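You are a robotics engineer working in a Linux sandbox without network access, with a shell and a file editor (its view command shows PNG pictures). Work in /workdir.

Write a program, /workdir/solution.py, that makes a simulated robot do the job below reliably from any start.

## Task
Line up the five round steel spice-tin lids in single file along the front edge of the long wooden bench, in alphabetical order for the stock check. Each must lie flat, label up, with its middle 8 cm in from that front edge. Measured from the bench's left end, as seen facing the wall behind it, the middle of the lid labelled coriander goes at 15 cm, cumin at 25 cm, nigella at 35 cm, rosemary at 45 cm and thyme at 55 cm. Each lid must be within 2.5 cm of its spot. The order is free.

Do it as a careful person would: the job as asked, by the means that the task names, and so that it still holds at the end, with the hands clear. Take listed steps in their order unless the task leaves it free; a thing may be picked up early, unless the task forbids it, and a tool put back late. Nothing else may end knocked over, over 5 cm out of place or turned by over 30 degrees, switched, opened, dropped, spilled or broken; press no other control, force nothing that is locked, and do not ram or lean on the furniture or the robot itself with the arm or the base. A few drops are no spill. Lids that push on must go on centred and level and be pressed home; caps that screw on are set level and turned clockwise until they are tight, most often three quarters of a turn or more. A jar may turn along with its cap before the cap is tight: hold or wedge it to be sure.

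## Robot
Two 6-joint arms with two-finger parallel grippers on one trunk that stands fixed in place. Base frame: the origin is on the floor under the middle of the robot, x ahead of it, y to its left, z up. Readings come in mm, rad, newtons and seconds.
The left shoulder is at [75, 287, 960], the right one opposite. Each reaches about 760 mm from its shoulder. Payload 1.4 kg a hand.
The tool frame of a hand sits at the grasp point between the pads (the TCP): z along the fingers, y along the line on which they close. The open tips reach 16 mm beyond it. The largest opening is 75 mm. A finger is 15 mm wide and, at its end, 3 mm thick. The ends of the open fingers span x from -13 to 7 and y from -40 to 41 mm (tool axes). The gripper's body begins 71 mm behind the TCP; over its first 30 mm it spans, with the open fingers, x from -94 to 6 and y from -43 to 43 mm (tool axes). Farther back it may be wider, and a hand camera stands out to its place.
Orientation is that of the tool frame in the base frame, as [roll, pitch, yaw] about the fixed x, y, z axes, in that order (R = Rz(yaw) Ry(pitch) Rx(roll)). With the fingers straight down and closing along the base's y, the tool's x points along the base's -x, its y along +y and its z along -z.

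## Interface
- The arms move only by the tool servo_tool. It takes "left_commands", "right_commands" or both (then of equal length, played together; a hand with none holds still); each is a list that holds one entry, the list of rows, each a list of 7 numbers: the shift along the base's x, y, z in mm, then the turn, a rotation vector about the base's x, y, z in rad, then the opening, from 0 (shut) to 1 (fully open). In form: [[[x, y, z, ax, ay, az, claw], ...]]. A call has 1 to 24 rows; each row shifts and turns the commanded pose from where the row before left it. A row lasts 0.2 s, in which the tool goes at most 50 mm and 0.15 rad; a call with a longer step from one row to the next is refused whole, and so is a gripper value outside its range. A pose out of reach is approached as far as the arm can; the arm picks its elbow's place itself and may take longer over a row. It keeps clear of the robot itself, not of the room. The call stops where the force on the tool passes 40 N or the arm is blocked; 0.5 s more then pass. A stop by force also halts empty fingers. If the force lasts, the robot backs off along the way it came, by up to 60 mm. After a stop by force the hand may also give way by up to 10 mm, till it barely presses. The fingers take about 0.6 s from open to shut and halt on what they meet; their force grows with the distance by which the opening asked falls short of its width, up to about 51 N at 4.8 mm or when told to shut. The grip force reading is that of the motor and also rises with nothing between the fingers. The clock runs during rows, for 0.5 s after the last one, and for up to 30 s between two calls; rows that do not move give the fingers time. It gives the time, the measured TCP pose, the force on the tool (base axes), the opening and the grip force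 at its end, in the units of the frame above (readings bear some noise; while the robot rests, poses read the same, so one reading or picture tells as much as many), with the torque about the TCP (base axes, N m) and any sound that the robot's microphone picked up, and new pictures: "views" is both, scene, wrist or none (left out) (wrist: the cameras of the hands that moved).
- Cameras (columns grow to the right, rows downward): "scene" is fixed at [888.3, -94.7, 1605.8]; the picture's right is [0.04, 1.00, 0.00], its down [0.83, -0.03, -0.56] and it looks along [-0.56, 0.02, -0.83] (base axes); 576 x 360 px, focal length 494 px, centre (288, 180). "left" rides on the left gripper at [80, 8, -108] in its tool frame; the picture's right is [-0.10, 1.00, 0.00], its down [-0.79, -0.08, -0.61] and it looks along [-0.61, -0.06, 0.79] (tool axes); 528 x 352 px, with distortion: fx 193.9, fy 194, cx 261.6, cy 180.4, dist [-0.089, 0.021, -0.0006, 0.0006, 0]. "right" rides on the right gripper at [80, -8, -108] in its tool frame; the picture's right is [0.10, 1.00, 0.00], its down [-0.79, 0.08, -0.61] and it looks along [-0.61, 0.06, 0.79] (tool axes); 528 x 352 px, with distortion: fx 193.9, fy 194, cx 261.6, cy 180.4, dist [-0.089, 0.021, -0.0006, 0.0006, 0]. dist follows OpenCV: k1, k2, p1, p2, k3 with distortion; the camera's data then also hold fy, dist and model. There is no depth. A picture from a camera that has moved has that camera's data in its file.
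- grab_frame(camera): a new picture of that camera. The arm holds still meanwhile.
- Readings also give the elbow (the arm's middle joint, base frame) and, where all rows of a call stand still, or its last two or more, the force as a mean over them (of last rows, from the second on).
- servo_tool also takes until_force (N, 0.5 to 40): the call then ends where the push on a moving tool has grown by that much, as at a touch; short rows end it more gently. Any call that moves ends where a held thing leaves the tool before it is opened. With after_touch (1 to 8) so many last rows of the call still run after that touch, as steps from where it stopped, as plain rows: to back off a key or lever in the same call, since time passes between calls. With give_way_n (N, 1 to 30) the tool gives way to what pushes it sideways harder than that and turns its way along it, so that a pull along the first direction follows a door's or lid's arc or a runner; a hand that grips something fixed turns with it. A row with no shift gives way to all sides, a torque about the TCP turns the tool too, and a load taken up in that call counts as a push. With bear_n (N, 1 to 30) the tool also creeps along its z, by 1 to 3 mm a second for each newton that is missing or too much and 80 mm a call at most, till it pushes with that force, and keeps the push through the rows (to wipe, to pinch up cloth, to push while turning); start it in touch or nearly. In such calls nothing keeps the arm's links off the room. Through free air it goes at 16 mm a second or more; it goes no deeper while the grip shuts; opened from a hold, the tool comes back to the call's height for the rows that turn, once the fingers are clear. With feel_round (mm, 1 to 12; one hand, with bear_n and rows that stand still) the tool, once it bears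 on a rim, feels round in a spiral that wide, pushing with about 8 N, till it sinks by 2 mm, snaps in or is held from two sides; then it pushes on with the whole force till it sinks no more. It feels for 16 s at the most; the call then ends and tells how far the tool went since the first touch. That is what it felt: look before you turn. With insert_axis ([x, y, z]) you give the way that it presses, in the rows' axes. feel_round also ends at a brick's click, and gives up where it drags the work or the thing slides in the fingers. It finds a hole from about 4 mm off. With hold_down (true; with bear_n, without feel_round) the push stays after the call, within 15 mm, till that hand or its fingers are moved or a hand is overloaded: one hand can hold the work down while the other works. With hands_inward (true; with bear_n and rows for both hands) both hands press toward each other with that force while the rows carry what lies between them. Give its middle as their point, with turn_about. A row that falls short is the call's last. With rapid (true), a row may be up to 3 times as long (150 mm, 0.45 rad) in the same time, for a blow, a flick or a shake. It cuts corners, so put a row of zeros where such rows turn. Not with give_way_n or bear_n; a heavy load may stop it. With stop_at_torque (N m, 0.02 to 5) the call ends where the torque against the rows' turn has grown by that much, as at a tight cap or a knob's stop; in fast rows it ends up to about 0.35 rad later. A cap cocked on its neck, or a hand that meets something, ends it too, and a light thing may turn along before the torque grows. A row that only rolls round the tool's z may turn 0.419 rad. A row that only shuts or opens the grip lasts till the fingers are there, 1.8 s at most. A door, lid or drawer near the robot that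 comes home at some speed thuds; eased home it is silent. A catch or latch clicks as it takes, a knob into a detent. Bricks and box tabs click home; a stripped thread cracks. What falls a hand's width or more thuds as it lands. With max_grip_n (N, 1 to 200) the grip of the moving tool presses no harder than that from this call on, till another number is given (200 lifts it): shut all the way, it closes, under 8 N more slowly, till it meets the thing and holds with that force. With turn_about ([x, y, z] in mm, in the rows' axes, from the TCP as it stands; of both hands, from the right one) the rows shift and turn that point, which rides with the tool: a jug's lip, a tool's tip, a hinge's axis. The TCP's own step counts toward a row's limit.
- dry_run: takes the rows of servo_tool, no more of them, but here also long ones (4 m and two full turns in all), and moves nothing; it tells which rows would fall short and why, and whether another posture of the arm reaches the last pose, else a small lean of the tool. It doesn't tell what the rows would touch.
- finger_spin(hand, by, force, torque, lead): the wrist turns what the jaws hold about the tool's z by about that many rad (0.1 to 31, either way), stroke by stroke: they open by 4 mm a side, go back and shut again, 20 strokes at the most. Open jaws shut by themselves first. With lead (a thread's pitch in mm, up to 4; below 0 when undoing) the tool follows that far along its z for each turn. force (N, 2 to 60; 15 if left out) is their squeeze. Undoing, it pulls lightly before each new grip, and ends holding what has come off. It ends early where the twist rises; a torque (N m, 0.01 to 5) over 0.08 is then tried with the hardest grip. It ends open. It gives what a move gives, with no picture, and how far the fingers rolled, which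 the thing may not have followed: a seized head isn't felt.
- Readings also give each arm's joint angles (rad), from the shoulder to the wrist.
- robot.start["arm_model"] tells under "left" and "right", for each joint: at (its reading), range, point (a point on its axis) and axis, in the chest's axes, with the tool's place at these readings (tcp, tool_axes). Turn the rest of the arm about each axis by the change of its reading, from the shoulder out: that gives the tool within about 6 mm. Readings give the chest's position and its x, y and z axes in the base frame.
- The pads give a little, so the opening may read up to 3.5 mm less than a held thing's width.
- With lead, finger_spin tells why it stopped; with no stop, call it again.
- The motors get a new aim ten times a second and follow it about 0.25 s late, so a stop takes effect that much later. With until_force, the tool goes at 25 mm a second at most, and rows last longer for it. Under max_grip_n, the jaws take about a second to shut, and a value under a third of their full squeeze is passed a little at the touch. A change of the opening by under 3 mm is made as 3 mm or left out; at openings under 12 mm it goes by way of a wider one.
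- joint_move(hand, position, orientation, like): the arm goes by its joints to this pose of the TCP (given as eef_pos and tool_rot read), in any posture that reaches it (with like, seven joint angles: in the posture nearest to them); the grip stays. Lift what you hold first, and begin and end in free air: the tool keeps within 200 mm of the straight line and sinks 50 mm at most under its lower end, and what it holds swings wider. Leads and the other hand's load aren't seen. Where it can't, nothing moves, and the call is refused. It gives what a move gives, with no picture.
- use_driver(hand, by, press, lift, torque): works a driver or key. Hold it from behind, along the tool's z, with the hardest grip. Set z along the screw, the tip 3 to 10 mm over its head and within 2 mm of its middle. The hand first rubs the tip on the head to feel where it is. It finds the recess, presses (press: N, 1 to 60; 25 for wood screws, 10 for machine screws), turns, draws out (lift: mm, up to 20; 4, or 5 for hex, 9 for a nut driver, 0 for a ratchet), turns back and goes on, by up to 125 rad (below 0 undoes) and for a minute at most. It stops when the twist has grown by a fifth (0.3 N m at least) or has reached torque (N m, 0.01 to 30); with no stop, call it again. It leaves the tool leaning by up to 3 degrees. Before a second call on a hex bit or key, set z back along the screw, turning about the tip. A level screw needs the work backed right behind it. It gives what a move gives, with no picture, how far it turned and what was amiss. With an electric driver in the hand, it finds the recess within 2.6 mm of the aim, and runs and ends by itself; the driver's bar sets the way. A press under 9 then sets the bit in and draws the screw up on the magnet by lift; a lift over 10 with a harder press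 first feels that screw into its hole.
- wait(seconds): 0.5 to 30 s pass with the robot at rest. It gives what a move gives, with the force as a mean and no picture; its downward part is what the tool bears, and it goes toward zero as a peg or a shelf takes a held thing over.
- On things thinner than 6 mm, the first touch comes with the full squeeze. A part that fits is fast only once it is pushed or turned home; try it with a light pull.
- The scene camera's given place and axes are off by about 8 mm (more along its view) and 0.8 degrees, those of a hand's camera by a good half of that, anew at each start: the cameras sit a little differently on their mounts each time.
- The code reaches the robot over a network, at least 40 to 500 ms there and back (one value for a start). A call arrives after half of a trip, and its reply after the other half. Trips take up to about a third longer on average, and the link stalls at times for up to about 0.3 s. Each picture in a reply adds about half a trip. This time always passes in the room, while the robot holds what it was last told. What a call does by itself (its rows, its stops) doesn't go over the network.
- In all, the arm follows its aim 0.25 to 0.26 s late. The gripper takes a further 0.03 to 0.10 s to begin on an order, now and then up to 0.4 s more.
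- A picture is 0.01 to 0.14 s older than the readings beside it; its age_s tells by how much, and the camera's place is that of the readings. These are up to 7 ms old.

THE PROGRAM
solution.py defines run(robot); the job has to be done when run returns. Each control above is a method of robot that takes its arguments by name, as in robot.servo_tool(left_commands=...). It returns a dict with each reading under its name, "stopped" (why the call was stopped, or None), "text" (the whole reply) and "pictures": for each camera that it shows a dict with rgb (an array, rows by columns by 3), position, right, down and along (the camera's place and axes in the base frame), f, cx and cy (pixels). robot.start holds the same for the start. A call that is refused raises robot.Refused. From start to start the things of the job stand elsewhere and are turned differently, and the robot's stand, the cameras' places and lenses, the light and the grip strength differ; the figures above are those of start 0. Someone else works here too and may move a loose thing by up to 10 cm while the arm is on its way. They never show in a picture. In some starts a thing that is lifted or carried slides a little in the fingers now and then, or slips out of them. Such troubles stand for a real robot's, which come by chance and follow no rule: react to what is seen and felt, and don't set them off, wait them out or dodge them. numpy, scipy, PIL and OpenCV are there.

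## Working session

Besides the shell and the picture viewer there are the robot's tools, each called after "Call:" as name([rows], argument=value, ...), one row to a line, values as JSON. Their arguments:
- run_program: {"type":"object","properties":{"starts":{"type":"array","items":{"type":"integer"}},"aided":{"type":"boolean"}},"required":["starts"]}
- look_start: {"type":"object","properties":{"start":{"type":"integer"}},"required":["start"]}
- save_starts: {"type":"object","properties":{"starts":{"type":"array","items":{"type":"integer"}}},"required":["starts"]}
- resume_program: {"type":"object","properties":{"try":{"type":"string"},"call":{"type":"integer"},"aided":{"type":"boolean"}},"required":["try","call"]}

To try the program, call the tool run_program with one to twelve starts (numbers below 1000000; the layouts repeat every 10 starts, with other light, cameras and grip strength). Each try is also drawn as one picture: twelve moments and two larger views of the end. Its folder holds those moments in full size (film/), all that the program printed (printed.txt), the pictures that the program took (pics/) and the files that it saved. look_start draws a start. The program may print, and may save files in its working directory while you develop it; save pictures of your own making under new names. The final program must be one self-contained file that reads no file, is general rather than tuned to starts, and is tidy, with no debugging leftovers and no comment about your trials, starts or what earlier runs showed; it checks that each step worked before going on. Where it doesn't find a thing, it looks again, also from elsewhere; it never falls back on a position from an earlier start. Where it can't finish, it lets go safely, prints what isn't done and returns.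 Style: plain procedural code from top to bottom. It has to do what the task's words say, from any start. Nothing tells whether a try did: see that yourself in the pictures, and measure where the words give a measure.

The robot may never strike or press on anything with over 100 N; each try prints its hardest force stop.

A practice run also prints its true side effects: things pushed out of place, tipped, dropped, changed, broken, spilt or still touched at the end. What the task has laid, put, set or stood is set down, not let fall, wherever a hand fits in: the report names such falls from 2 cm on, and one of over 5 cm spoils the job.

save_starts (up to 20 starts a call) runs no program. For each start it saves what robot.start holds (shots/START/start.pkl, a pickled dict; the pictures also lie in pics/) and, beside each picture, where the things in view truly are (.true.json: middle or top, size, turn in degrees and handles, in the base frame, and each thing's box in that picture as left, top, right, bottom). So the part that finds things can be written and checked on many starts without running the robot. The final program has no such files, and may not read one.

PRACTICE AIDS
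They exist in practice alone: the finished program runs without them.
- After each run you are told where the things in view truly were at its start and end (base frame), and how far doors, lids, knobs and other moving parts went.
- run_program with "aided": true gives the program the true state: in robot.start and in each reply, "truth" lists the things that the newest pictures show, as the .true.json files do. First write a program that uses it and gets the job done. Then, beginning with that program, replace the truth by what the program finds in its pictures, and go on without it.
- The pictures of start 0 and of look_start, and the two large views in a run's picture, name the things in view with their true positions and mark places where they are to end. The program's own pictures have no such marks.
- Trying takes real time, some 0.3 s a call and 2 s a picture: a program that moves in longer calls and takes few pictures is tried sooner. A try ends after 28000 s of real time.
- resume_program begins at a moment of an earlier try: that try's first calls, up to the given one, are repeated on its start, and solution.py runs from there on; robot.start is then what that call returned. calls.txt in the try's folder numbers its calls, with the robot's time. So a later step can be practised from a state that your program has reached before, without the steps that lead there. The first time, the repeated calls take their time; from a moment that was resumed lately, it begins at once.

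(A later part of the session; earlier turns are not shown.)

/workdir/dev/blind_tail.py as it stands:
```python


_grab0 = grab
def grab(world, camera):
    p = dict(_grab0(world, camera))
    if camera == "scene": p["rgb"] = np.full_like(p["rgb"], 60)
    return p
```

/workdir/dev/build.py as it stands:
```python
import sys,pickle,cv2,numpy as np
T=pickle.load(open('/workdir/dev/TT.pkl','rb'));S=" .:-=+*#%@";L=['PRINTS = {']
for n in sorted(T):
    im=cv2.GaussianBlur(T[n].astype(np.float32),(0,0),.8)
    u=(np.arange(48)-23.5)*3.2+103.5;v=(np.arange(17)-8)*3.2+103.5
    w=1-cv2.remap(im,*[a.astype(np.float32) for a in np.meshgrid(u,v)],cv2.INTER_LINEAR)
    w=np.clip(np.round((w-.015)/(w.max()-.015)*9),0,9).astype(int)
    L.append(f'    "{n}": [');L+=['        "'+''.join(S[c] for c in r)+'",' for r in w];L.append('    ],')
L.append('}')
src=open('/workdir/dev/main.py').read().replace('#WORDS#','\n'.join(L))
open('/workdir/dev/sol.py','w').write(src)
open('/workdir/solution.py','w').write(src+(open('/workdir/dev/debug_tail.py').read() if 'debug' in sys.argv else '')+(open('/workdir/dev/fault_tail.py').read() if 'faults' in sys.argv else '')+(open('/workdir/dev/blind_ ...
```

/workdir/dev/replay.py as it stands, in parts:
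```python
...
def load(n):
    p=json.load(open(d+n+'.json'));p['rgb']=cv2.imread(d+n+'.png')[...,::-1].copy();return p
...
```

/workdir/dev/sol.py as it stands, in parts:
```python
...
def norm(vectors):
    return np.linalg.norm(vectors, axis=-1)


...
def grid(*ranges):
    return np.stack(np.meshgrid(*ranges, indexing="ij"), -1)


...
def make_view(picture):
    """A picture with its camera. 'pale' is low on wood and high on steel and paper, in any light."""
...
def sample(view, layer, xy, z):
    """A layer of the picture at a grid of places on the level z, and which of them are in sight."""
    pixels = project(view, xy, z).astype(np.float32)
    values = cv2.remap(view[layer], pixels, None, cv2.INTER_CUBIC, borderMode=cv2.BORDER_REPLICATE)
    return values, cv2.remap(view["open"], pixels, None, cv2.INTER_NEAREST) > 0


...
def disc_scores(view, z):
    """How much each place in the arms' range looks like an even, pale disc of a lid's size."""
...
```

```bash
cd /workdir && python3 dev/build.py && cmp solution.py dev/final_v8.py && md5sum solution.py && awk 'length>120' solution.py | wc -l; for f in runs/037*/debug.txt; do echo $f; grep "FAULT\|have_shifted True\|CARRY.*False" $f | cut -c1-100; done
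```

```text
f0f8cef35fb8bb943a3b52095c1b796f  solution.py
0
runs/037_start3011/debug.txt
170.3 FAULT drop at [547.1 -54.1 837.3] None
177.6 CARRY nigella False
216.1 FAULT drop at [514.1 164.2 835.7] None
222.9 CARRY coriander False
315.7 FAULT shove rosemary [638.1  -9.8] -> [651.5 -12. ] True
325.3 CARRY rosemary False
runs/037_start3055/debug.txt
  have_shifted True
109.2 CARRY coriander False
188.5 FAULT shove thyme [534.6 -47.9] -> [538.7 -16.9] True
196.9 CARRY thyme False
247.3 FAULT shove thyme [540.9 -18. ] -> [ 582.2 -100.3] True
255.5 CARRY thyme False
runs/037_start3124/debug.txt
130.6 FAULT shove cumin [566.   99.9] -> [511.1 111.2] True
139.3 CARRY cumin False
192.4 FAULT shove coriander [525.8 -10.1] -> [536.6 -36.3] True
  have_shifted True
217.8 CARRY cumin False
263.6 FAULT drop at [ 490.9 -123.4  829.7] None
267.0 CARRY nigella False
305.9 FAULT drop at [443.6 -62.9 824.4] None
312.9 CARRY nigella False
runs/037_start3136/debug.txt
134.4 FAULT shove nigella [ 579.8 -115.4] -> [478.9 -66.1] True
181.5 FAULT shove rosemary [640.1 -29.9] -> [478.7  33.9] True
268.3 FAULT drop at [480.6 231.  835.5] None
274.9 CARRY coriander False
321.4 FAULT shove thyme [ 479.1 -166. ] -> [ 481.9 -150.4] True
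  have_shifted True
340.8 CARRY coriander False
413.4 FAULT drop at [574.2 -62.7 842.4] None
420.0 CARRY nigella False
471.4 FAULT shove rosemary [478.   33.4] -> [501.    8.9] True
481.2 CARRY rosemary False
```

View /workdir/runs/037_start3055/film.png

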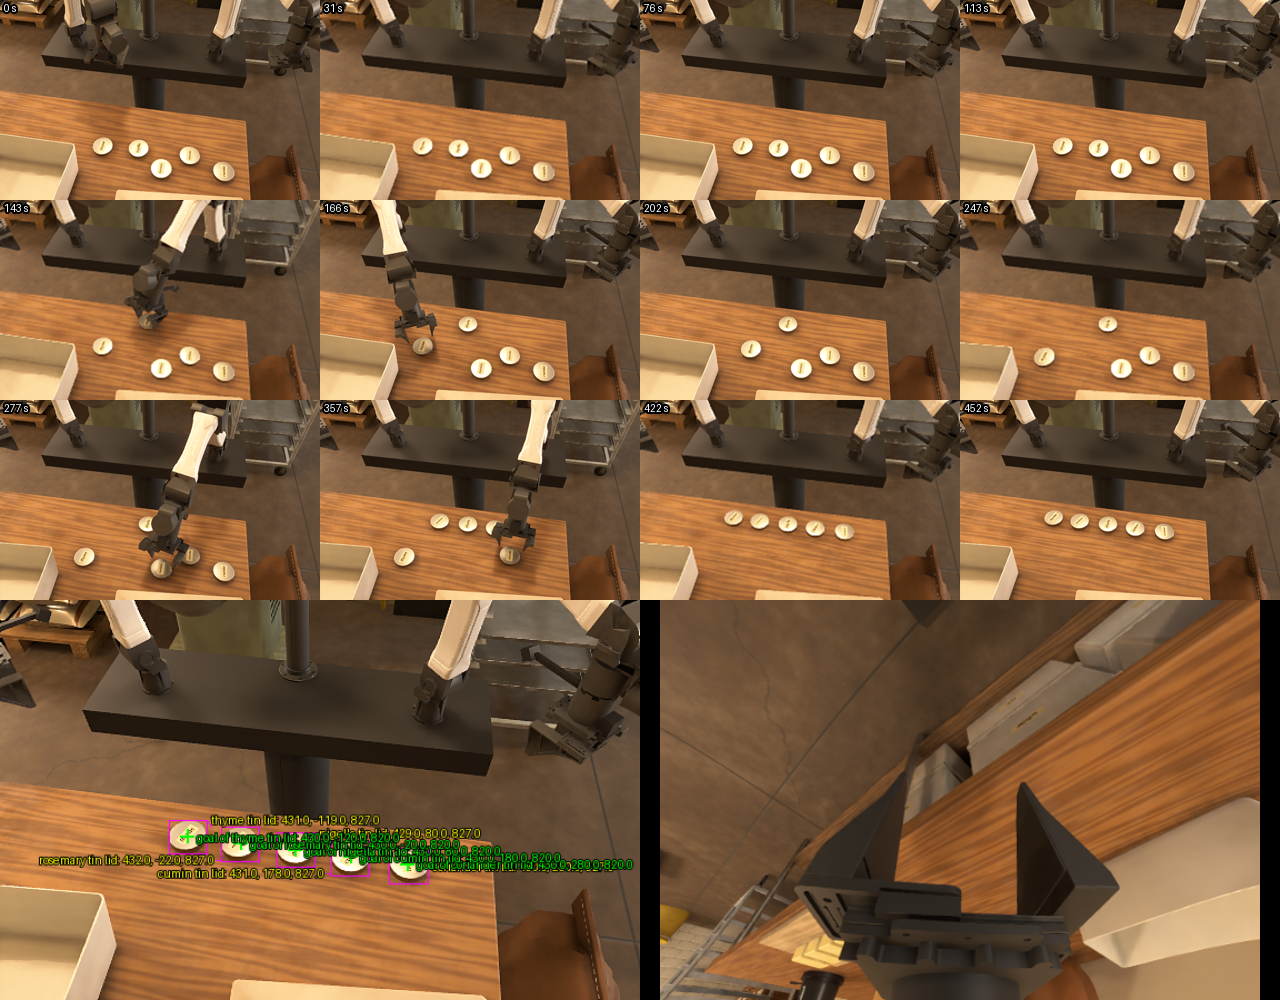

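```bash
cd /workdir && awk '($1>=95 && $1<=110) || ($1>=215 && $1<=300) || /have_shifted/' runs/037_start3055/debug.txt | cut -c1-200; ls runs/037_start3055/pics | grep png | sed 's/.png//;s/_scene/S/;s/_left/L/;s/_right/R/' | tr '\n' ' '; python3 - <<'E'
import json,glob
for s in range(1000,1010):
    T={}
    for f in glob.glob('/workdir/shots/%d/pics/*.true.json'%s)+glob.glob('/workdir/shots/%d/*.true.json'%s):
        j=json.load(open(f))
        for t in (j if isinstance(j,list) else j.get('things',[])): T[t['name']]=t
    print(s,[(k,v.get('middle',v.get('top')),v.get('size'),v.get('turn')) for k,v in T.items() if 'tub' in k or k=='seed box' or 'thyme' in k])
E
```

```text
 99.1    move l 1 [499.9 245.5  25. ] err [-5.1  0.7 -2.8] F [-3.7, 0.6, 1.6] w 75.0 
100.2    move l 1 [499.9 245.5  25. ] err [3.  0.7 1.7] F [-4.3, 0.5, -0.2] w 75.0 
100.2   view l links 3 shift [-7.3  4.8 13.3] twist [-1.  -3.5  1.4] tipcam [ -1.4 -19.9 140.2] cor(525,243|0.54 0.99 0.95) cum(564,353|0.36 0.96 0.89) nig(525,73|0.29 0.92 0.86)
100.2   scene ros(585,157|0.53 0.90 0.88) cor(525,243|0.49 0.90 0.87) cum(565,353|0.51 0.88 0.84) thy(535,-48|0.46 0.86 0.80) nig(525,72|0.47 0.83 0.76)
  have_shifted True
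109.2    fingers 1.0 75.0 0.1 tip [503.6 245.6  25.5] 
109.2 CARRY coriander False
  have_shifted False
  have_shifted False
215.1    move r 1 [518.2 -31.4  25. ] err [ 1.2 -0.2 -1.5] F [-3.9, -3.6, -0.2] w 75.0 
215.1   view r links 2 shift [ -4.  -11.5 -11.1] twist [ 1.   5.6 -0.9] tipcam [  4.3 -18.4 139.9] thy(541,-18|0.53 0.96 0.86) nig(423,85|0.51 0.92 0.81)
217.5    move r 1 [518.3 -31.1  25. ] err [ 4.4 -0.7 -0.7] F [0.3, 0.2, 1.6] w 75.0 
218.6    move r 1 [518.3 -31.1  25. ] err [-0.6  0.6 -4.9] F [1.1, 0.2, -2.4] w 75.0 
219.7    move r 1 [518.3 -31.1  25. ] err [-0.7  0.6 -4. ] F [5.9, 2.4, -0.8] w 75.0 
219.7   view r links 2 shift [ -3.7 -11.2 -12.8] twist [ 1.   5.5 -0.8] tipcam [  4.3 -18.4 139.9] thy(540,-18|0.50 0.96 0.89) nig(423,85|0.49 0.92 0.81)
219.7   scene ros(585,157|0.53 0.90 0.88) thy(541,-18|0.47 0.89 0.82) cum(565,352|0.51 0.88 0.85) cor(525,242|0.49 0.87 0.86) nig(423,85|0.41 0.78 0.75)
  have_shifted False
227.9    move r 1 [538.7 -18.7   7. ] err [ 0.8  0.1 11.7] F [-5.3, -4.4, -0.4] w 75.0 
229.4    move r 1 [538.7 -18.7   5. ] err [-0.2 -0.3 -0.3] F [-5.5, -3.8, -0.6] w 75.0 
231.0    fingers 0.0 67.4 21.5 tip [538.7 -18.7   4.5] 
232.3    move r 1 [538.7 -18.7  19. ] err [-1.4  0.3 -7.9] F [-3.0, -2.6, -1.6] w 67.4 
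233.4    move r 1 [538.7 -18.7  19. ] err [-1.5  0.6 -7.3] F [-0.2, 0.1, -2.3] w 67.4 
234.6    move r 1 [538.7 -18.7  19. ] err [ 1.5 -0.4  2.9] F [4.5, 3.2, -1.2] w 67.4 
236.7    move r 1 [ 580.2 -101.    19. ] err [-2.4  5.8  3.9] F [-5.1, -0.6, -1.9] w 67.4 
237.7    move r 1 [ 580.2 -101.    19. ] err [-1.   1.   5.2] F [-6.7, -1.2, 0.2] w 67.4 
239.4    move r 1 [ 580.2 -101.     3. ] err [ 6.1 -1.4  6.9] F [-0.4, 0.3, 1.9] w 67.4 
240.7    move r 1 [ 580.2 -101.     3. ] err [ 2.3 -1.6 -0.3] F [-0.1, 0.4, 0.8] w 67.4 
242.0    fingers 1.0 75.0 0.0 tip [ 582.8 -101.6    2.5] 
242.0 CARRY thyme True
247.3    move r 6 [ 234.1 -479.3  150. ] err [ 3.6 -4.6 -7.4] F [1.0, 0.0, 0.8] w 75.0 
247.3 FAULT shove thyme [540.9 -18. ] -> [ 582.2 -100.3] True
252.6    move l 5 [505.8   5.1  62. ] err [-3.1 -4.   3.1] F [-8.1, 5.1, -0.9] w 75.0 
252.6   view l links 1 shift [-11.2  -3.6  13.8] twist [-1.2 -3.2  1.5] tipcam [ -1.4 -19.8 140.2] thy(584,-97|0.30 0.95 0.92) ros(585,157|0.67 0.98 0.91)
255.5    fingers 1.0 75.0 0.1 tip [500.8   3.1  66.1] 
255.5 CARRY thyme False
260.4    move l 5 [234.1 479.3 150. ] err [ 1.4 -2.  -2.1] F [-1.3, -1.1, -1.1] w 75.0 
260.4   scene ros(585,157|0.53 0.90 0.88) thy(583,-96|0.47 0.89 0.80) cum(565,353|0.51 0.88 0.84) cor(525,242|0.49 0.88 0.86) nig(423,85|0.41 0.77 0.74)
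260.4 SURVEY ros(585,157 miss 236 lead 7.5) thy(583,-96 miss 160 lead 3.1) nig(423,85 miss 2 lead 5.8) cor(525,242 miss 109 lead 7.5) cum(565,353 miss 220 lead 3.1)
260.4 PLAN ('rosemary', 'left', 8, array([ 32. , -15.2, -40.9]), array([484.4,   9.2, 424.4, -15.9]), 19.0)
269.5    move l 4 [544.3 168.2  62. ] err [-3.1  0.2  2.1] F [-6.8, 1.2, -0.1] w 75.0 
269.5   view l links 3 shift [-8.3  2.3 12.5] twist [-0.9 -3.7  1.6] tipcam [ -1.4 -19.8 140.2] ros(584,157|0.57 0.94 0.93) thy(583,-95|0.22 0.89 0.86) cor(525,242|1.17 0.99 0.89)
273.7    move l 1 [559.2 164.3  25. ] err [-0.7  1.   0.3] F [-3.8, 1.3, 0.4] w 75.0 
274.8    move l 1 [559.2 164.3  25. ] err [2.2 0.2 1.7] F [-6.4, 1.9, 0.3] w 75.0 
274.8   view l links 2 shift [-8.3  2.9 11.9] twist [-1.1 -3.7  1.4] tipcam [ -1.4 -19.9 140.2] ros(584,157|0.54 0.97 0.95) cor(525,242|1.36 0.97 0.86)
274.8   scene ros(586,158|0.53 0.91 0.89) thy(583,-96|0.47 0.89 0.80) cum(565,353|0.51 0.88 0.84) cor(524,241|0.48 0.84 0.83)
  have_shifted False
282.4    move l 1 [582.1 158.    7. ] err [-0.  -0.1 -0.5] F [-9.4, 3.7, 0.0] w 75.0 
284.0    fingers 0.0 65.9 23.1 tip [583.6 157.6   7. ] 
285.4    move l 1 [583.6 157.6  19. ] err [-2.   0.2 -6.3] F [-3.8, 0.1, -0.1] w 65.9 
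286.4    move l 1 [583.6 157.6  19. ] err [-1.7  0.6 -3.8] F [-3.0, 0.1, -0.6] w 65.9 
289.3    move l 1 [484.1   9.3  19. ] err [ 0.8 -0.4 -1.2] F [3.7, -2.3, 0.0] w 65.9 
291.0    move l 1 [424.2 -15.7  19. ] err [0.9 2.  1.4] F [3.6, -3.1, -0.2] w 65.9 
292.5    move l 1 [424.2 -15.7   5.5] err [1.5 0.7 7.5] F [4.4, -2.3, 1.2] w 65.9 
293.8    move l 1 [424.2 -15.7   5.5] err [ 2.6 -0.7  5.2] F [0.5, -0.2, 1.5] w 65.9 
294.8    move l 1 [424.2 -15.7   5.5] err [ 1.3 -1.1  2.4] F [-3.8, 3.2, 1.2] w 65.9 
295.9    move l 1 [424.2 -15.7   5.5] err [ 1.3 -0.8  2.4] F [-1.9, 1.7, 2.4] w 65.9 
297.2    fingers 1.0 75.0 0.1 tip [423.3 -16.    4.4] 
297.2 CARRY rosemary True
  have_shifted False
  have_shifted False
000L 000R 000S 001S 005R 008R 012L 015L 018L 021S 024R 028L 032L 033S 037S 040L 042L 043S 058S 061R 063R 064S 078R 082S 084R 087R 091R 092S 108L 112S 114L 118L 119S 134S 136L 138L 139S 154S 156L 158L 159S 171S 173R 178R 182R 195S 197L 199L 203R 205S 1000 [('thyme tin lid', None, [66.0, 69.0, 14.0], None)]
1001 [('thyme tin lid', None, [66.0, 69.0, 14.0], None)]
1002 [('thyme tin lid', None, [66.0, 69.0, 14.0], None)]
1003 [('thyme tin lid', None, [66.0, 69.0, 14.0], None)]
1004 [('thyme tin lid', None, [66.0, 69.0, 14.0], None)]
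1005 [('thyme tin lid', None, [66.0, 69.0, 14.0], None)]
1006 [('thyme tin lid', None, [66.0, 69.0, 14.0], None)]
1007 [('thyme tin lid', None, [66.0, 69.0, 14.0], None)]
1008 [('thyme tin lid', None, [66.0, 69.0, 14.0], None)]
1009 [('thyme tin lid', None, [66.0, 69.0, 14.0], None)]
```

```bash
cd /workdir && awk '($1>=70 && $1<=99)' runs/037_start3055/debug.txt | grep -v " move " | cut -c1-260; python3 - <<'E'
import glob,cv2,json,sys,numpy as np
sys.path.insert(0,'/workdir/dev');import sol as S
# compare first and last scene pictures over the bench behind the row, lids left out
P=S.grid(np.arange(500,900,2.),np.arange(-800,300,2.));out=[]
for d in sorted(glob.glob('runs/02[25]_*')+glob.glob('runs/03[0167]_*')):
    F=sorted(glob.glob(d+'/pics/*_scene.png'));F=[F[2],F[-1]];I=[]
    for f in F:
        p=json.load(open(f[:-4]+'.json'));p['rgb']=cv2.imread(f)[...,::-1].copy();v=S.make_view(p)
        a,seen=S.sample(v,'pale',P,827);I.append(cv2.GaussianBlur(a,(0,0),1.5))
        if f==F[0]:
            pts,sc=S.disc_scores(v,834);L=[]
            for _ in range(5):
                at=np.unravel_index(np.argmax(sc),sc.shape);L.append(pts[at]);sc[S.norm(pts-pts[at])<45]=0
    far=S.norm(P[:,:,None]-np.array(L)).min(-1)>55
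    out.append((int(((np.abs(I[0]-I[1])>.1)&seen&far).sum()*4),d[5:]))
print(len(out),sorted(out,reverse=True)[:10])
E
```

```text
 75.8   scene ros(585,157|0.53 0.90 0.88) cum(565,353|0.51 0.88 0.84) cor(525,242|0.49 0.87 0.86) thy(535,-48|0.46 0.86 0.80) nig(525,72|0.47 0.82 0.76)
 84.3   view r links 0 shift [ -1.5 -12.2  -4.5] twist [ 3.3  4.1 -2.2] tipcam [  4.6 -18.8 140.6] thy(562,-40|0.56 0.99 0.89)
 84.3 SURVEY thy(562,-40 miss 157 lead 3.0) cum(565,353 miss 219 lead 2.2) nig(525,72 miss 101 lead 2.4) cor(525,242 miss 109 lead 2.0) ros(585,157 miss 236 lead 2.0)
 84.3 PLAN ('coriander', 'left', 6, array([32. , -7.1, -2.5]), array([424.2, 284.1]), 19.0)
 94.5   view l links 2 shift [-7.3  4.8 14.5] twist [-1.3 -3.4  1.4] tipcam [ -1.5 -19.9 140.3] cor(526,242|0.62 0.96 0.92) nig(525,73|0.40 0.92 0.88) cum(564,353|0.44 0.95 0.89) ros(583,159|0.37 0.93 0.89)
64 [(20992, '037_start3055'), (8896, '022_start32'), (7036, '022_start36'), (5360, '031_start2092'), (5140, '036_start3112'), (4640, '030_start62'), (4204, '030_start72'), (4204, '030_start66'), (3808, '022_start1112'), (2852, '022_start1052')]
```

```bash
cd /workdir && python3 - <<'E'
import glob,cv2,numpy as np
rows=[]
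for d in ['022_start32','022_start36','031_start2092','030_start66']:
    F=sorted(glob.glob('runs/'+d+'/pics/*_scene.png'));a,b=cv2.imread(F[2]),cv2.imread(F[-1])
    c=np.clip(cv2.absdiff(cv2.GaussianBlur(a,(0,0),1),cv2.GaussianBlur(b,(0,0),1)).astype(int)*4,0,255).astype(np.uint8)
    cv2.putText(a,d,(5,20),0,.7,(0,255,0),2);rows.append(np.hstack([a,b,c]))
cv2.imwrite('/tmp/tub.png',cv2.resize(np.vstack(rows),None,fx=.85,fy=.85,interpolation=cv2.INTER_AREA))
E
```

```text
(no output)
```

View /tmp/tub.png

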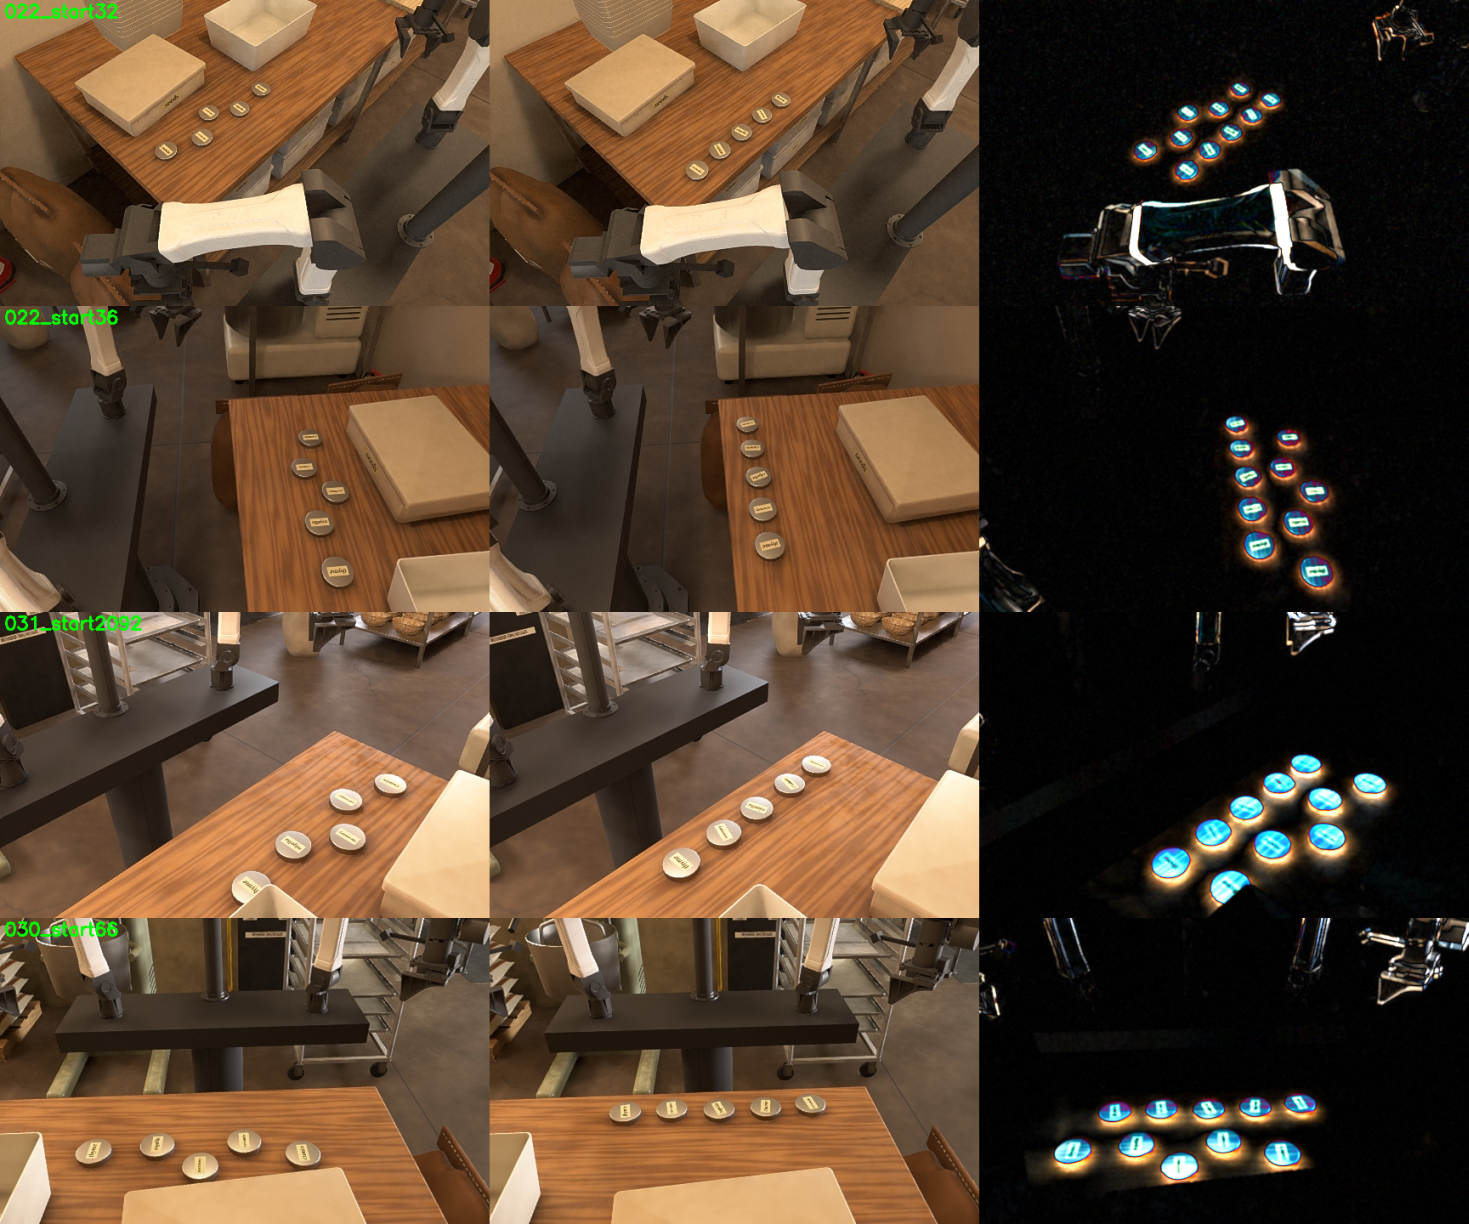

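```bash
cd /workdir && cmp solution.py dev/final_v8.py && md5sum solution.py && tail -22 solution.py
```

```text
f0f8cef35fb8bb943a3b52095c1b796f  solution.py
    placed = [lid["name"] for lid in world["lids"] if is_placed(world, lid, ACCEPTABLE) and lid["lead"] > SURE / 4]
    missing = [name for name in NAMES if name not in placed]
    return "not at their spots: " + ", ".join(missing) if missing else None


def run(robot):
    chest = np.array(robot.start["chest position"], float)
    hands = [{"name": name, "base": chest + np.array(robot.start["arm_model"][name]["point"][0]) * [1, 1, 0],
              "errors": [], "drift": np.zeros((2, 3)), "twist": np.eye(3), "opening": 1.0, "parked": False}
             for name in ("left", "right")]
    world = {"robot": robot, "reply": robot.start, "hands": hands, "lids": [], "looks": 0,
             "moves": dict.fromkeys(NAMES, 0), "fails": {name: [] for name in NAMES}}
    try:
        undone = line_up_lids(world)
    except (robot.Refused, ValueError, cv2.error) as trouble:
        undone = f"the row is unfinished, as a step failed ({trouble})"
    for hand in hands:
        if hand["opening"] < 1:
            tip, axes = pose_of(world, hand)
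            set_down(world, hand, (np.append(tip[:2], world["top"] + GRIP_HEIGHT), axes))
        park(world, hand)
    print("Not done: " + undone if undone else "Done: all five lids lie at their spots.")
```

Call:
run_program(starts=[4010,4021,4032,4043,4054,4065,4076,4087,4098,4109,4115,4128])

```text
start 4010: the program ran to its end; ended at 342 s after 118 calls; force stops 0; side effects: none; picture: runs/038_start4010/film.png
truly, at the start (base frame, mm): coriander tin lid middle [530.0, -57.0, 827.0], turned 180.0 degrees; long bench top [480.0, -450.0, 820.0], turned 180.0 degrees; cumin tin lid middle [570.0, 53.0, 827.0], turned 180.0 degrees; nigella tin lid middle [530.0, -227.0, 827.0], turned 180.0 degrees; rosemary tin lid middle [590.0, -142.0, 827.0], turned 180.0 degrees; thyme tin lid middle [540.0, -347.0, 827.0], turned 180.0 degrees
truly, at the end (base frame, mm): coriander tin lid middle [433.0, 239.0, 827.0], turned -152.0 degrees; long bench top [480.0, -450.0, 820.0], turned 180.0 degrees; cumin tin lid middle [426.0, 139.0, 827.0], turned 179.0 degrees; nigella tin lid middle [432.0, 46.0, 827.0], turned -152.0 degrees; rosemary tin lid middle [427.0, -57.0, 827.0], turned -164.0 degrees; thyme tin lid middle [429.0, -156.0, 827.0], turned -153.0 degrees
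Done: all five lids lie at their spots.

start 4021: the program ran to its end; ended at 356 s after 124 calls; force stops 0; side effects: none; picture: runs/038_start4021/film.png
truly, at the start (base frame, mm): coriander tin lid middle [580.0, 79.0, 827.0], turned 180.0 degrees; long bench top [530.0, -450.0, 820.0], turned -180.0 degrees; cumin tin lid middle [620.0, 189.0, 827.0], turned 180.0 degrees; nigella tin lid middle [580.0, -91.0, 827.0], turned 180.0 degrees; rosemary tin lid middle [640.0, -6.0, 827.0], turned 180.0 degrees; thyme tin lid middle [590.0, -211.0, 827.0], turned 180.0 degrees
truly, at the end (base frame, mm): coriander tin lid middle [483.0, 226.0, 827.0], turned -167.0 degrees; long bench top [530.0, -450.0, 820.0], turned -180.0 degrees; cumin tin lid middle [480.0, 134.0, 827.0], turned 174.0 degrees; nigella tin lid middle [486.0, 29.0, 827.0], turned -160.0 degrees; rosemary tin lid middle [480.0, -71.0, 827.0], turned 166.0 degrees; thyme tin lid middle [479.0, -173.0, 827.0], turned -178.0 degrees
Done: all five lids lie at their spots.

start 4032: the program ran to its end; ended at 368 s after 135 calls; force stops 0; side effects: none; picture: runs/038_start4032/film.png
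truly, at the start (base frame, mm): coriander tin lid middle [580.0, 155.0, 827.0], turned 180.0 degrees; long bench top [530.0, -450.0, 820.0], turned 180.0 degrees; cumin tin lid middle [620.0, 265.0, 827.0], turned 180.0 degrees; nigella tin lid middle [580.0, -15.0, 827.0], turned 180.0 degrees; rosemary tin lid middle [640.0, 70.0, 827.0], turned 180.0 degrees; thyme tin lid middle [590.0, -135.0, 827.0], turned 180.0 degrees
truly, at the end (base frame, mm): coriander tin lid middle [485.0, 227.0, 827.0], turned -174.0 degrees; long bench top [530.0, -450.0, 820.0], turned 180.0 degrees; cumin tin lid middle [484.0, 130.0, 827.0], turned 162.0 degrees; nigella tin lid middle [487.0, 23.0, 827.0], turned -171.0 degrees; rosemary tin lid middle [484.0, -72.0, 827.0], turned 158.0 degrees; thyme tin lid middle [487.0, -172.0, 827.0], turned 179.0 degrees
Done: all five lids lie at their spots.

start 4043: the program ran to its end; ended at 344 s after 118 calls; force stops 0; side effects: none; picture: runs/038_start4043/film.png
truly, at the start (base frame, mm): coriander tin lid middle [530.0, 193.0, 827.0], turned 180.0 degrees; long bench top [480.0, -400.0, 820.0], turned 180.0 degrees; cumin tin lid middle [570.0, 303.0, 827.0], turned 180.0 degrees; nigella tin lid middle [530.0, 23.0, 827.0], turned 180.0 degrees; rosemary tin lid middle [590.0, 108.0, 827.0], turned 180.0 degrees; thyme tin lid middle [540.0, -97.0, 827.0], turned 180.0 degrees
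truly, at the end (base frame, mm): coriander tin lid middle [426.0, 280.0, 827.0], turned -170.0 degrees; long bench top [480.0, -400.0, 820.0], turned 180.0 degrees; cumin tin lid middle [426.0, 178.0, 827.0], turned 161.0 degrees; nigella tin lid middle [427.0, 80.0, 827.0], turned 180.0 degrees; rosemary tin lid middle [426.0, -18.0, 827.0], turned 158.0 degrees; thyme tin lid middle [429.0, -117.0, 827.0], turned -176.0 degrees
Done: all five lids lie at their spots.

start 4054: the program ran to its end; ended at 355 s after 111 calls; force stops 0; side effects: none; picture: runs/038_start4054/film.png
truly, at the start (base frame, mm): coriander tin lid middle [530.0, -15.0, 827.0], turned 180.0 degrees; long bench top [480.0, -450.0, 820.0], turned 180.0 degrees; cumin tin lid middle [570.0, 95.0, 827.0], turned 180.0 degrees; nigella tin lid middle [530.0, -185.0, 827.0], turned 180.0 degrees; rosemary tin lid middle [590.0, -100.0, 827.0], turned 180.0 degrees; thyme tin lid middle [540.0, -305.0, 827.0], turned 180.0 degrees
truly, at the end (base frame, mm): coriander tin lid middle [426.0, 232.0, 827.0], turned -157.0 degrees; long bench top [480.0, -450.0, 820.0], turned 180.0 degrees; cumin tin lid middle [428.0, 132.0, 827.0], turned 177.0 degrees; nigella tin lid middle [432.0, 31.0, 827.0], turned -151.0 degrees; rosemary tin lid middle [430.0, -68.0, 827.0], turned -167.0 degrees; thyme tin lid middle [432.0, -169.0, 827.0], turned -159.0 degrees
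Done: all five lids lie at their spots.

start 4065: the program ran to its end; ended at 348 s after 124 calls; force stops 0; side effects: none; picture: runs/038_start4065/film.png
truly, at the start (base frame, mm): coriander tin lid middle [530.0, 237.0, 827.0], turned 180.0 degrees; long bench top [480.0, -400.0, 820.0], turned 180.0 degrees; cumin tin lid middle [570.0, 347.0, 827.0], turned 180.0 degrees; nigella tin lid middle [530.0, 67.0, 827.0], turned 180.0 degrees; rosemary tin lid middle [590.0, 152.0, 827.0], turned 180.0 degrees; thyme tin lid middle [540.0, -53.0, 827.0], turned 180.0 degrees
truly, at the end (base frame, mm): coriander tin lid middle [422.0, 282.0, 827.0], turned -167.0 degrees; long bench top [480.0, -400.0, 820.0], turned 180.0 degrees; cumin tin lid middle [430.0, 178.0, 827.0], turned 155.0 degrees; nigella tin lid middle [433.0, 81.0, 827.0], turned 176.0 degrees; rosemary tin lid middle [430.0, -19.0, 827.0], turned 156.0 degrees; thyme tin lid middle [431.0, -119.0, 827.0], turned -178.0 degrees
Done: all five lids lie at their spots.

start 4076: the program ran to its end; ended at 360 s after 114 calls; force stops 0; side effects: none; picture: runs/038_start4076/film.png
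truly, at the start (base frame, mm): coriander tin lid middle [580.0, 55.0, 827.0], turned 180.0 degrees; long bench top [530.0, -450.0, 820.0], turned 180.0 degrees; cumin tin lid middle [620.0, 165.0, 827.0], turned 180.0 degrees; nigella tin lid middle [580.0, -115.0, 827.0], turned 180.0 degrees; rosemary tin lid middle [640.0, -30.0, 827.0], turned 180.0 degrees; thyme tin lid middle [590.0, -235.0, 827.0], turned 180.0 degrees
truly, at the end (base frame, mm): coriander tin lid middle [482.0, 229.0, 827.0], turned -165.0 degrees; long bench top [530.0, -450.0, 820.0], turned 180.0 degrees; cumin tin lid middle [479.0, 131.0, 827.0], turned 172.0 degrees; nigella tin lid middle [483.0, 29.0, 827.0], turned -162.0 degrees; rosemary tin lid middle [480.0, -74.0, 827.0], turned -176.0 degrees; thyme tin lid middle [480.0, -174.0, 827.0], turned -170.0 degrees
Done: all five lids lie at their spots.

start 4087: the program ran to its end; ended at 353 s after 132 calls; force stops 0; side effects: none; picture: runs/038_start4087/film.png
truly, at the start (base frame, mm): coriander tin lid middle [530.0, 270.0, 827.0], turned 180.0 degrees; long bench top [480.0, -400.0, 820.0], turned 180.0 degrees; cumin tin lid middle [570.0, 380.0, 827.0], turned 180.0 degrees; nigella tin lid middle [530.0, 100.0, 827.0], turned 180.0 degrees; rosemary tin lid middle [590.0, 185.0, 827.0], turned 180.0 degrees; thyme tin lid middle [540.0, -20.0, 827.0], turned 180.0 degrees
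truly, at the end (base frame, mm): coriander tin lid middle [428.0, 279.0, 827.0], turned -180.0 degrees; long bench top [480.0, -400.0, 820.0], turned 180.0 degrees; cumin tin lid middle [428.0, 179.0, 827.0], turned 153.0 degrees; nigella tin lid middle [426.0, 79.0, 827.0], turned 171.0 degrees; rosemary tin lid middle [429.0, -19.0, 827.0], turned 151.0 degrees; thyme tin lid middle [424.0, -118.0, 827.0], turned 177.0 degrees
Done: all five lids lie at their spots.

start 4098: the program ran to its end; ended at 335 s after 119 calls; force stops 0; side effects: none; picture: runs/038_start4098/film.png
truly, at the start (base frame, mm): coriander tin lid middle [530.0, -125.0, 827.0], turned 180.0 degrees; long bench top [480.0, -500.0, 820.0], turned 180.0 degrees; cumin tin lid middle [570.0, -15.0, 827.0], turned 180.0 degrees; nigella tin lid middle [530.0, -295.0, 827.0], turned 180.0 degrees; rosemary tin lid middle [590.0, -210.0, 827.0], turned 180.0 degrees; thyme tin lid middle [540.0, -415.0, 827.0], turned 180.0 degrees
truly, at the end (base frame, mm): coriander tin lid middle [431.0, 182.0, 827.0], turned -155.0 degrees; long bench top [480.0, -500.0, 820.0], turned 180.0 degrees; cumin tin lid middle [435.0, 80.0, 827.0], turned -163.0 degrees; nigella tin lid middle [436.0, -19.0, 827.0], turned -144.0 degrees; rosemary tin lid middle [432.0, -122.0, 827.0], turned -168.0 degrees; thyme tin lid middle [430.0, -221.0, 827.0], turned -154.0 degrees
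Done: all five lids lie at their spots.

start 4109: the program ran to its end; ended at 330 s after 117 calls; force stops 0; side effects: none; picture: runs/038_start4109/film.png
truly, at the start (base frame, mm): coriander tin lid middle [530.0, -7.0, 827.0], turned 180.0 degrees; long bench top [480.0, -400.0, 820.0], turned 180.0 degrees; cumin tin lid middle [570.0, 103.0, 827.0], turned 180.0 degrees; nigella tin lid middle [530.0, -177.0, 827.0], turned 180.0 degrees; rosemary tin lid middle [590.0, -92.0, 827.0], turned 180.0 degrees; thyme tin lid middle [540.0, -297.0, 827.0], turned 180.0 degrees
truly, at the end (base frame, mm): coriander tin lid middle [434.0, 269.0, 827.0], turned -152.0 degrees; long bench top [480.0, -400.0, 820.0], turned 180.0 degrees; cumin tin lid middle [432.0, 171.0, 827.0], turned -178.0 degrees; nigella tin lid middle [434.0, 72.0, 827.0], turned -150.0 degrees; rosemary tin lid middle [432.0, -34.0, 827.0], turned -165.0 degrees; thyme tin lid middle [434.0, -129.0, 827.0], turned -156.0 degrees
Done: all five lids lie at their spots.

start 4115: the program ran to its end; ended at 338 s after 123 calls; force stops 0; side effects: none; picture: runs/038_start4115/film.png
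truly, at the start (base frame, mm): coriander tin lid middle [530.0, 237.0, 827.0], turned 180.0 degrees; long bench top [480.0, -400.0, 820.0], turned 180.0 degrees; cumin tin lid middle [570.0, 347.0, 827.0], turned 180.0 degrees; nigella tin lid middle [530.0, 67.0, 827.0], turned 180.0 degrees; rosemary tin lid middle [590.0, 152.0, 827.0], turned 180.0 degrees; thyme tin lid middle [540.0, -53.0, 827.0], turned 180.0 degrees
truly, at the end (base frame, mm): coriander tin lid middle [430.0, 280.0, 827.0], turned -176.0 degrees; long bench top [480.0, -400.0, 820.0], turned 180.0 degrees; cumin tin lid middle [432.0, 178.0, 827.0], turned 157.0 degrees; nigella tin lid middle [431.0, 80.0, 827.0], turned 176.0 degrees; rosemary tin lid middle [432.0, -21.0, 827.0], turned 155.0 degrees; thyme tin lid middle [431.0, -119.0, 827.0], turned 179.0 degrees
Done: all five lids lie at their spots.

start 4128: the program ran to its end; ended at 396 s after 135 calls; force stops 1, the hardest at 40 N; side effects: none; picture: runs/038_start4128/film.png
truly, at the start (base frame, mm): coriander tin lid middle [530.0, -125.0, 827.0], turned 180.0 degrees; long bench top [480.0, -500.0, 820.0], turned 180.0 degrees; cumin tin lid middle [570.0, -15.0, 827.0], turned 180.0 degrees; nigella tin lid middle [530.0, -295.0, 827.0], turned 180.0 degrees; rosemary tin lid middle [590.0, -210.0, 827.0], turned 180.0 degrees; thyme tin lid middle [540.0, -415.0, 827.0], turned 180.0 degrees
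truly, at the end (base frame, mm): coriander tin lid middle [433.0, 186.0, 827.0], turned -154.0 degrees; long bench top [480.0, -500.0, 820.0], turned 180.0 degrees; cumin tin lid middle [433.0, 87.0, 827.0], turned -163.0 degrees; nigella tin lid middle [431.0, -17.0, 827.0], turned -143.0 degrees; rosemary tin lid middle [427.0, -116.0, 827.0], turned -166.0 degrees; thyme tin lid middle [429.0, -215.0, 827.0], turned -153.0 degrees
Done: all five lids lie at their spots.
```

```bash
cd /workdir && md5sum solution.py dev/final_v8.py && ls runs | tail -15 && ls runs/038_start4128 && cat runs/038_start4128/printed.txt && cat runs/038_start4128/calls.txt | head -150
```

```text
f0f8cef35fb8bb943a3b52095c1b796f  solution.py
f0f8cef35fb8bb943a3b52095c1b796f  dev/final_v8.py
037_start3055
037_start3124
037_start3136
038_start4010
038_start4021
038_start4032
038_start4043
038_start4054
038_start4065
038_start4076
038_start4087
038_start4098
038_start4109
038_start4115
038_start4128
calls.txt
film
film.png
pics
printed.txt
solution.py
Done: all five lids lie at their spots.
1 0.1 s grab_frame
2 15.2 s servo_tool
3 17.6 s servo_tool
4 17.8 s grab_frame
5 34.5 s servo_tool
6 34.7 s grab_frame
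7 42.4 s servo_tool
8 47.7 s servo_tool
9 48.0 s grab_frame
10 63.6 s servo_tool
11 63.9 s grab_frame
12 85.2 s servo_tool
13 85.4 s grab_frame
14 91.7 s servo_tool
15 91.9 s grab_frame
16 96.1 s servo_tool
17 96.3 s grab_frame
18 103.2 s servo_tool
19 103.4 s grab_frame
20 113.5 s servo_tool
21 113.7 s grab_frame
22 117.4 s servo_tool
23 117.6 s grab_frame
24 119.8 s grab_frame
25 126.9 s servo_tool
26 128.2 s servo_tool
27 130.0 s servo_tool
28 131.3 s servo_tool
29 132.6 s servo_tool
30 133.9 s servo_tool
31 136.8 s servo_tool
32 138.6 s servo_tool
33 140.1 s servo_tool
34 141.2 s servo_tool
35 142.8 s servo_tool
36 148.3 s servo_tool
37 149.5 s servo_tool
38 149.7 s grab_frame
39 158.2 s servo_tool
40 158.4 s grab_frame
41 162.8 s servo_tool
42 163.9 s servo_tool
43 164.2 s grab_frame
44 167.1 s grab_frame
45 174.8 s servo_tool
46 175.9 s servo_tool
47 177.8 s servo_tool
48 179.2 s servo_tool
49 180.3 s servo_tool
50 181.4 s servo_tool
51 184.0 s servo_tool
52 187.1 s servo_tool
53 188.9 s servo_tool
54 190.4 s servo_tool
55 195.9 s servo_tool
56 196.9 s servo_tool
57 197.2 s grab_frame
58 205.1 s servo_tool
59 205.3 s grab_frame
60 209.1 s servo_tool
61 209.3 s grab_frame
62 212.1 s servo_tool
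63 213.2 s servo_tool
64 213.4 s grab_frame
65 215.4 s grab_frame
66 222.5 s servo_tool
67 223.6 s servo_tool
68 225.4 s servo_tool
69 226.7 s servo_tool
70 228.0 s servo_tool
71 229.2 s servo_tool
72 232.9 s servo_tool
73 234.2 s servo_tool
74 235.9 s servo_tool
75 237.5 s servo_tool
76 241.7 s servo_tool
77 241.9 s grab_frame
78 252.2 s servo_tool
79 253.1 s servo_tool
80 253.3 s grab_frame
81 257.0 s servo_tool
82 257.3 s grab_frame
83 259.9 s grab_frame
84 266.7 s servo_tool
85 267.9 s servo_tool
86 269.2 s servo_tool
87 274.7 s servo_tool
88 276.4 s servo_tool
89 276.6 s grab_frame
90 287.3 s servo_tool
91 288.3 s servo_tool
92 288.5 s grab_frame
93 292.1 s servo_tool
94 293.3 s servo_tool
95 293.5 s grab_frame
96 296.3 s grab_frame
97 303.1 s servo_tool
98 304.2 s servo_tool
99 306.0 s servo_tool
100 307.3 s servo_tool
101 310.4 s servo_tool
102 312.6 s servo_tool
103 314.5 s servo_tool
104 316.0 s servo_tool
105 317.3 s servo_tool
106 318.7 s servo_tool
107 323.6 s servo_tool
108 323.8 s grab_frame
109 332.8 s servo_tool
110 333.0 s grab_frame
111 335.6 s servo_tool
112 336.7 s servo_tool
113 336.9 s grab_frame
114 337.9 s grab_frame
115 344.7 s servo_tool
116 346.5 s servo_tool
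117 347.8 s servo_tool
118 348.9 s servo_tool
119 350.0 s servo_tool
120 352.0 s servo_tool
121 354.3 s servo_tool
122 355.9 s servo_tool
123 357.2 s servo_tool
124 358.8 s servo_tool
125 363.5 s servo_tool
126 363.7 s grab_frame
127 371.8 s servo_tool
128 372.0 s grab_frame
129 379.2 s servo_tool
130 384.2 s servo_tool
131 384.4 s grab_frame
132 387.9 s servo_tool
133 388.2 s grab_frame
134 396.0 s servo_tool
135 396.3 s grab_frame
```

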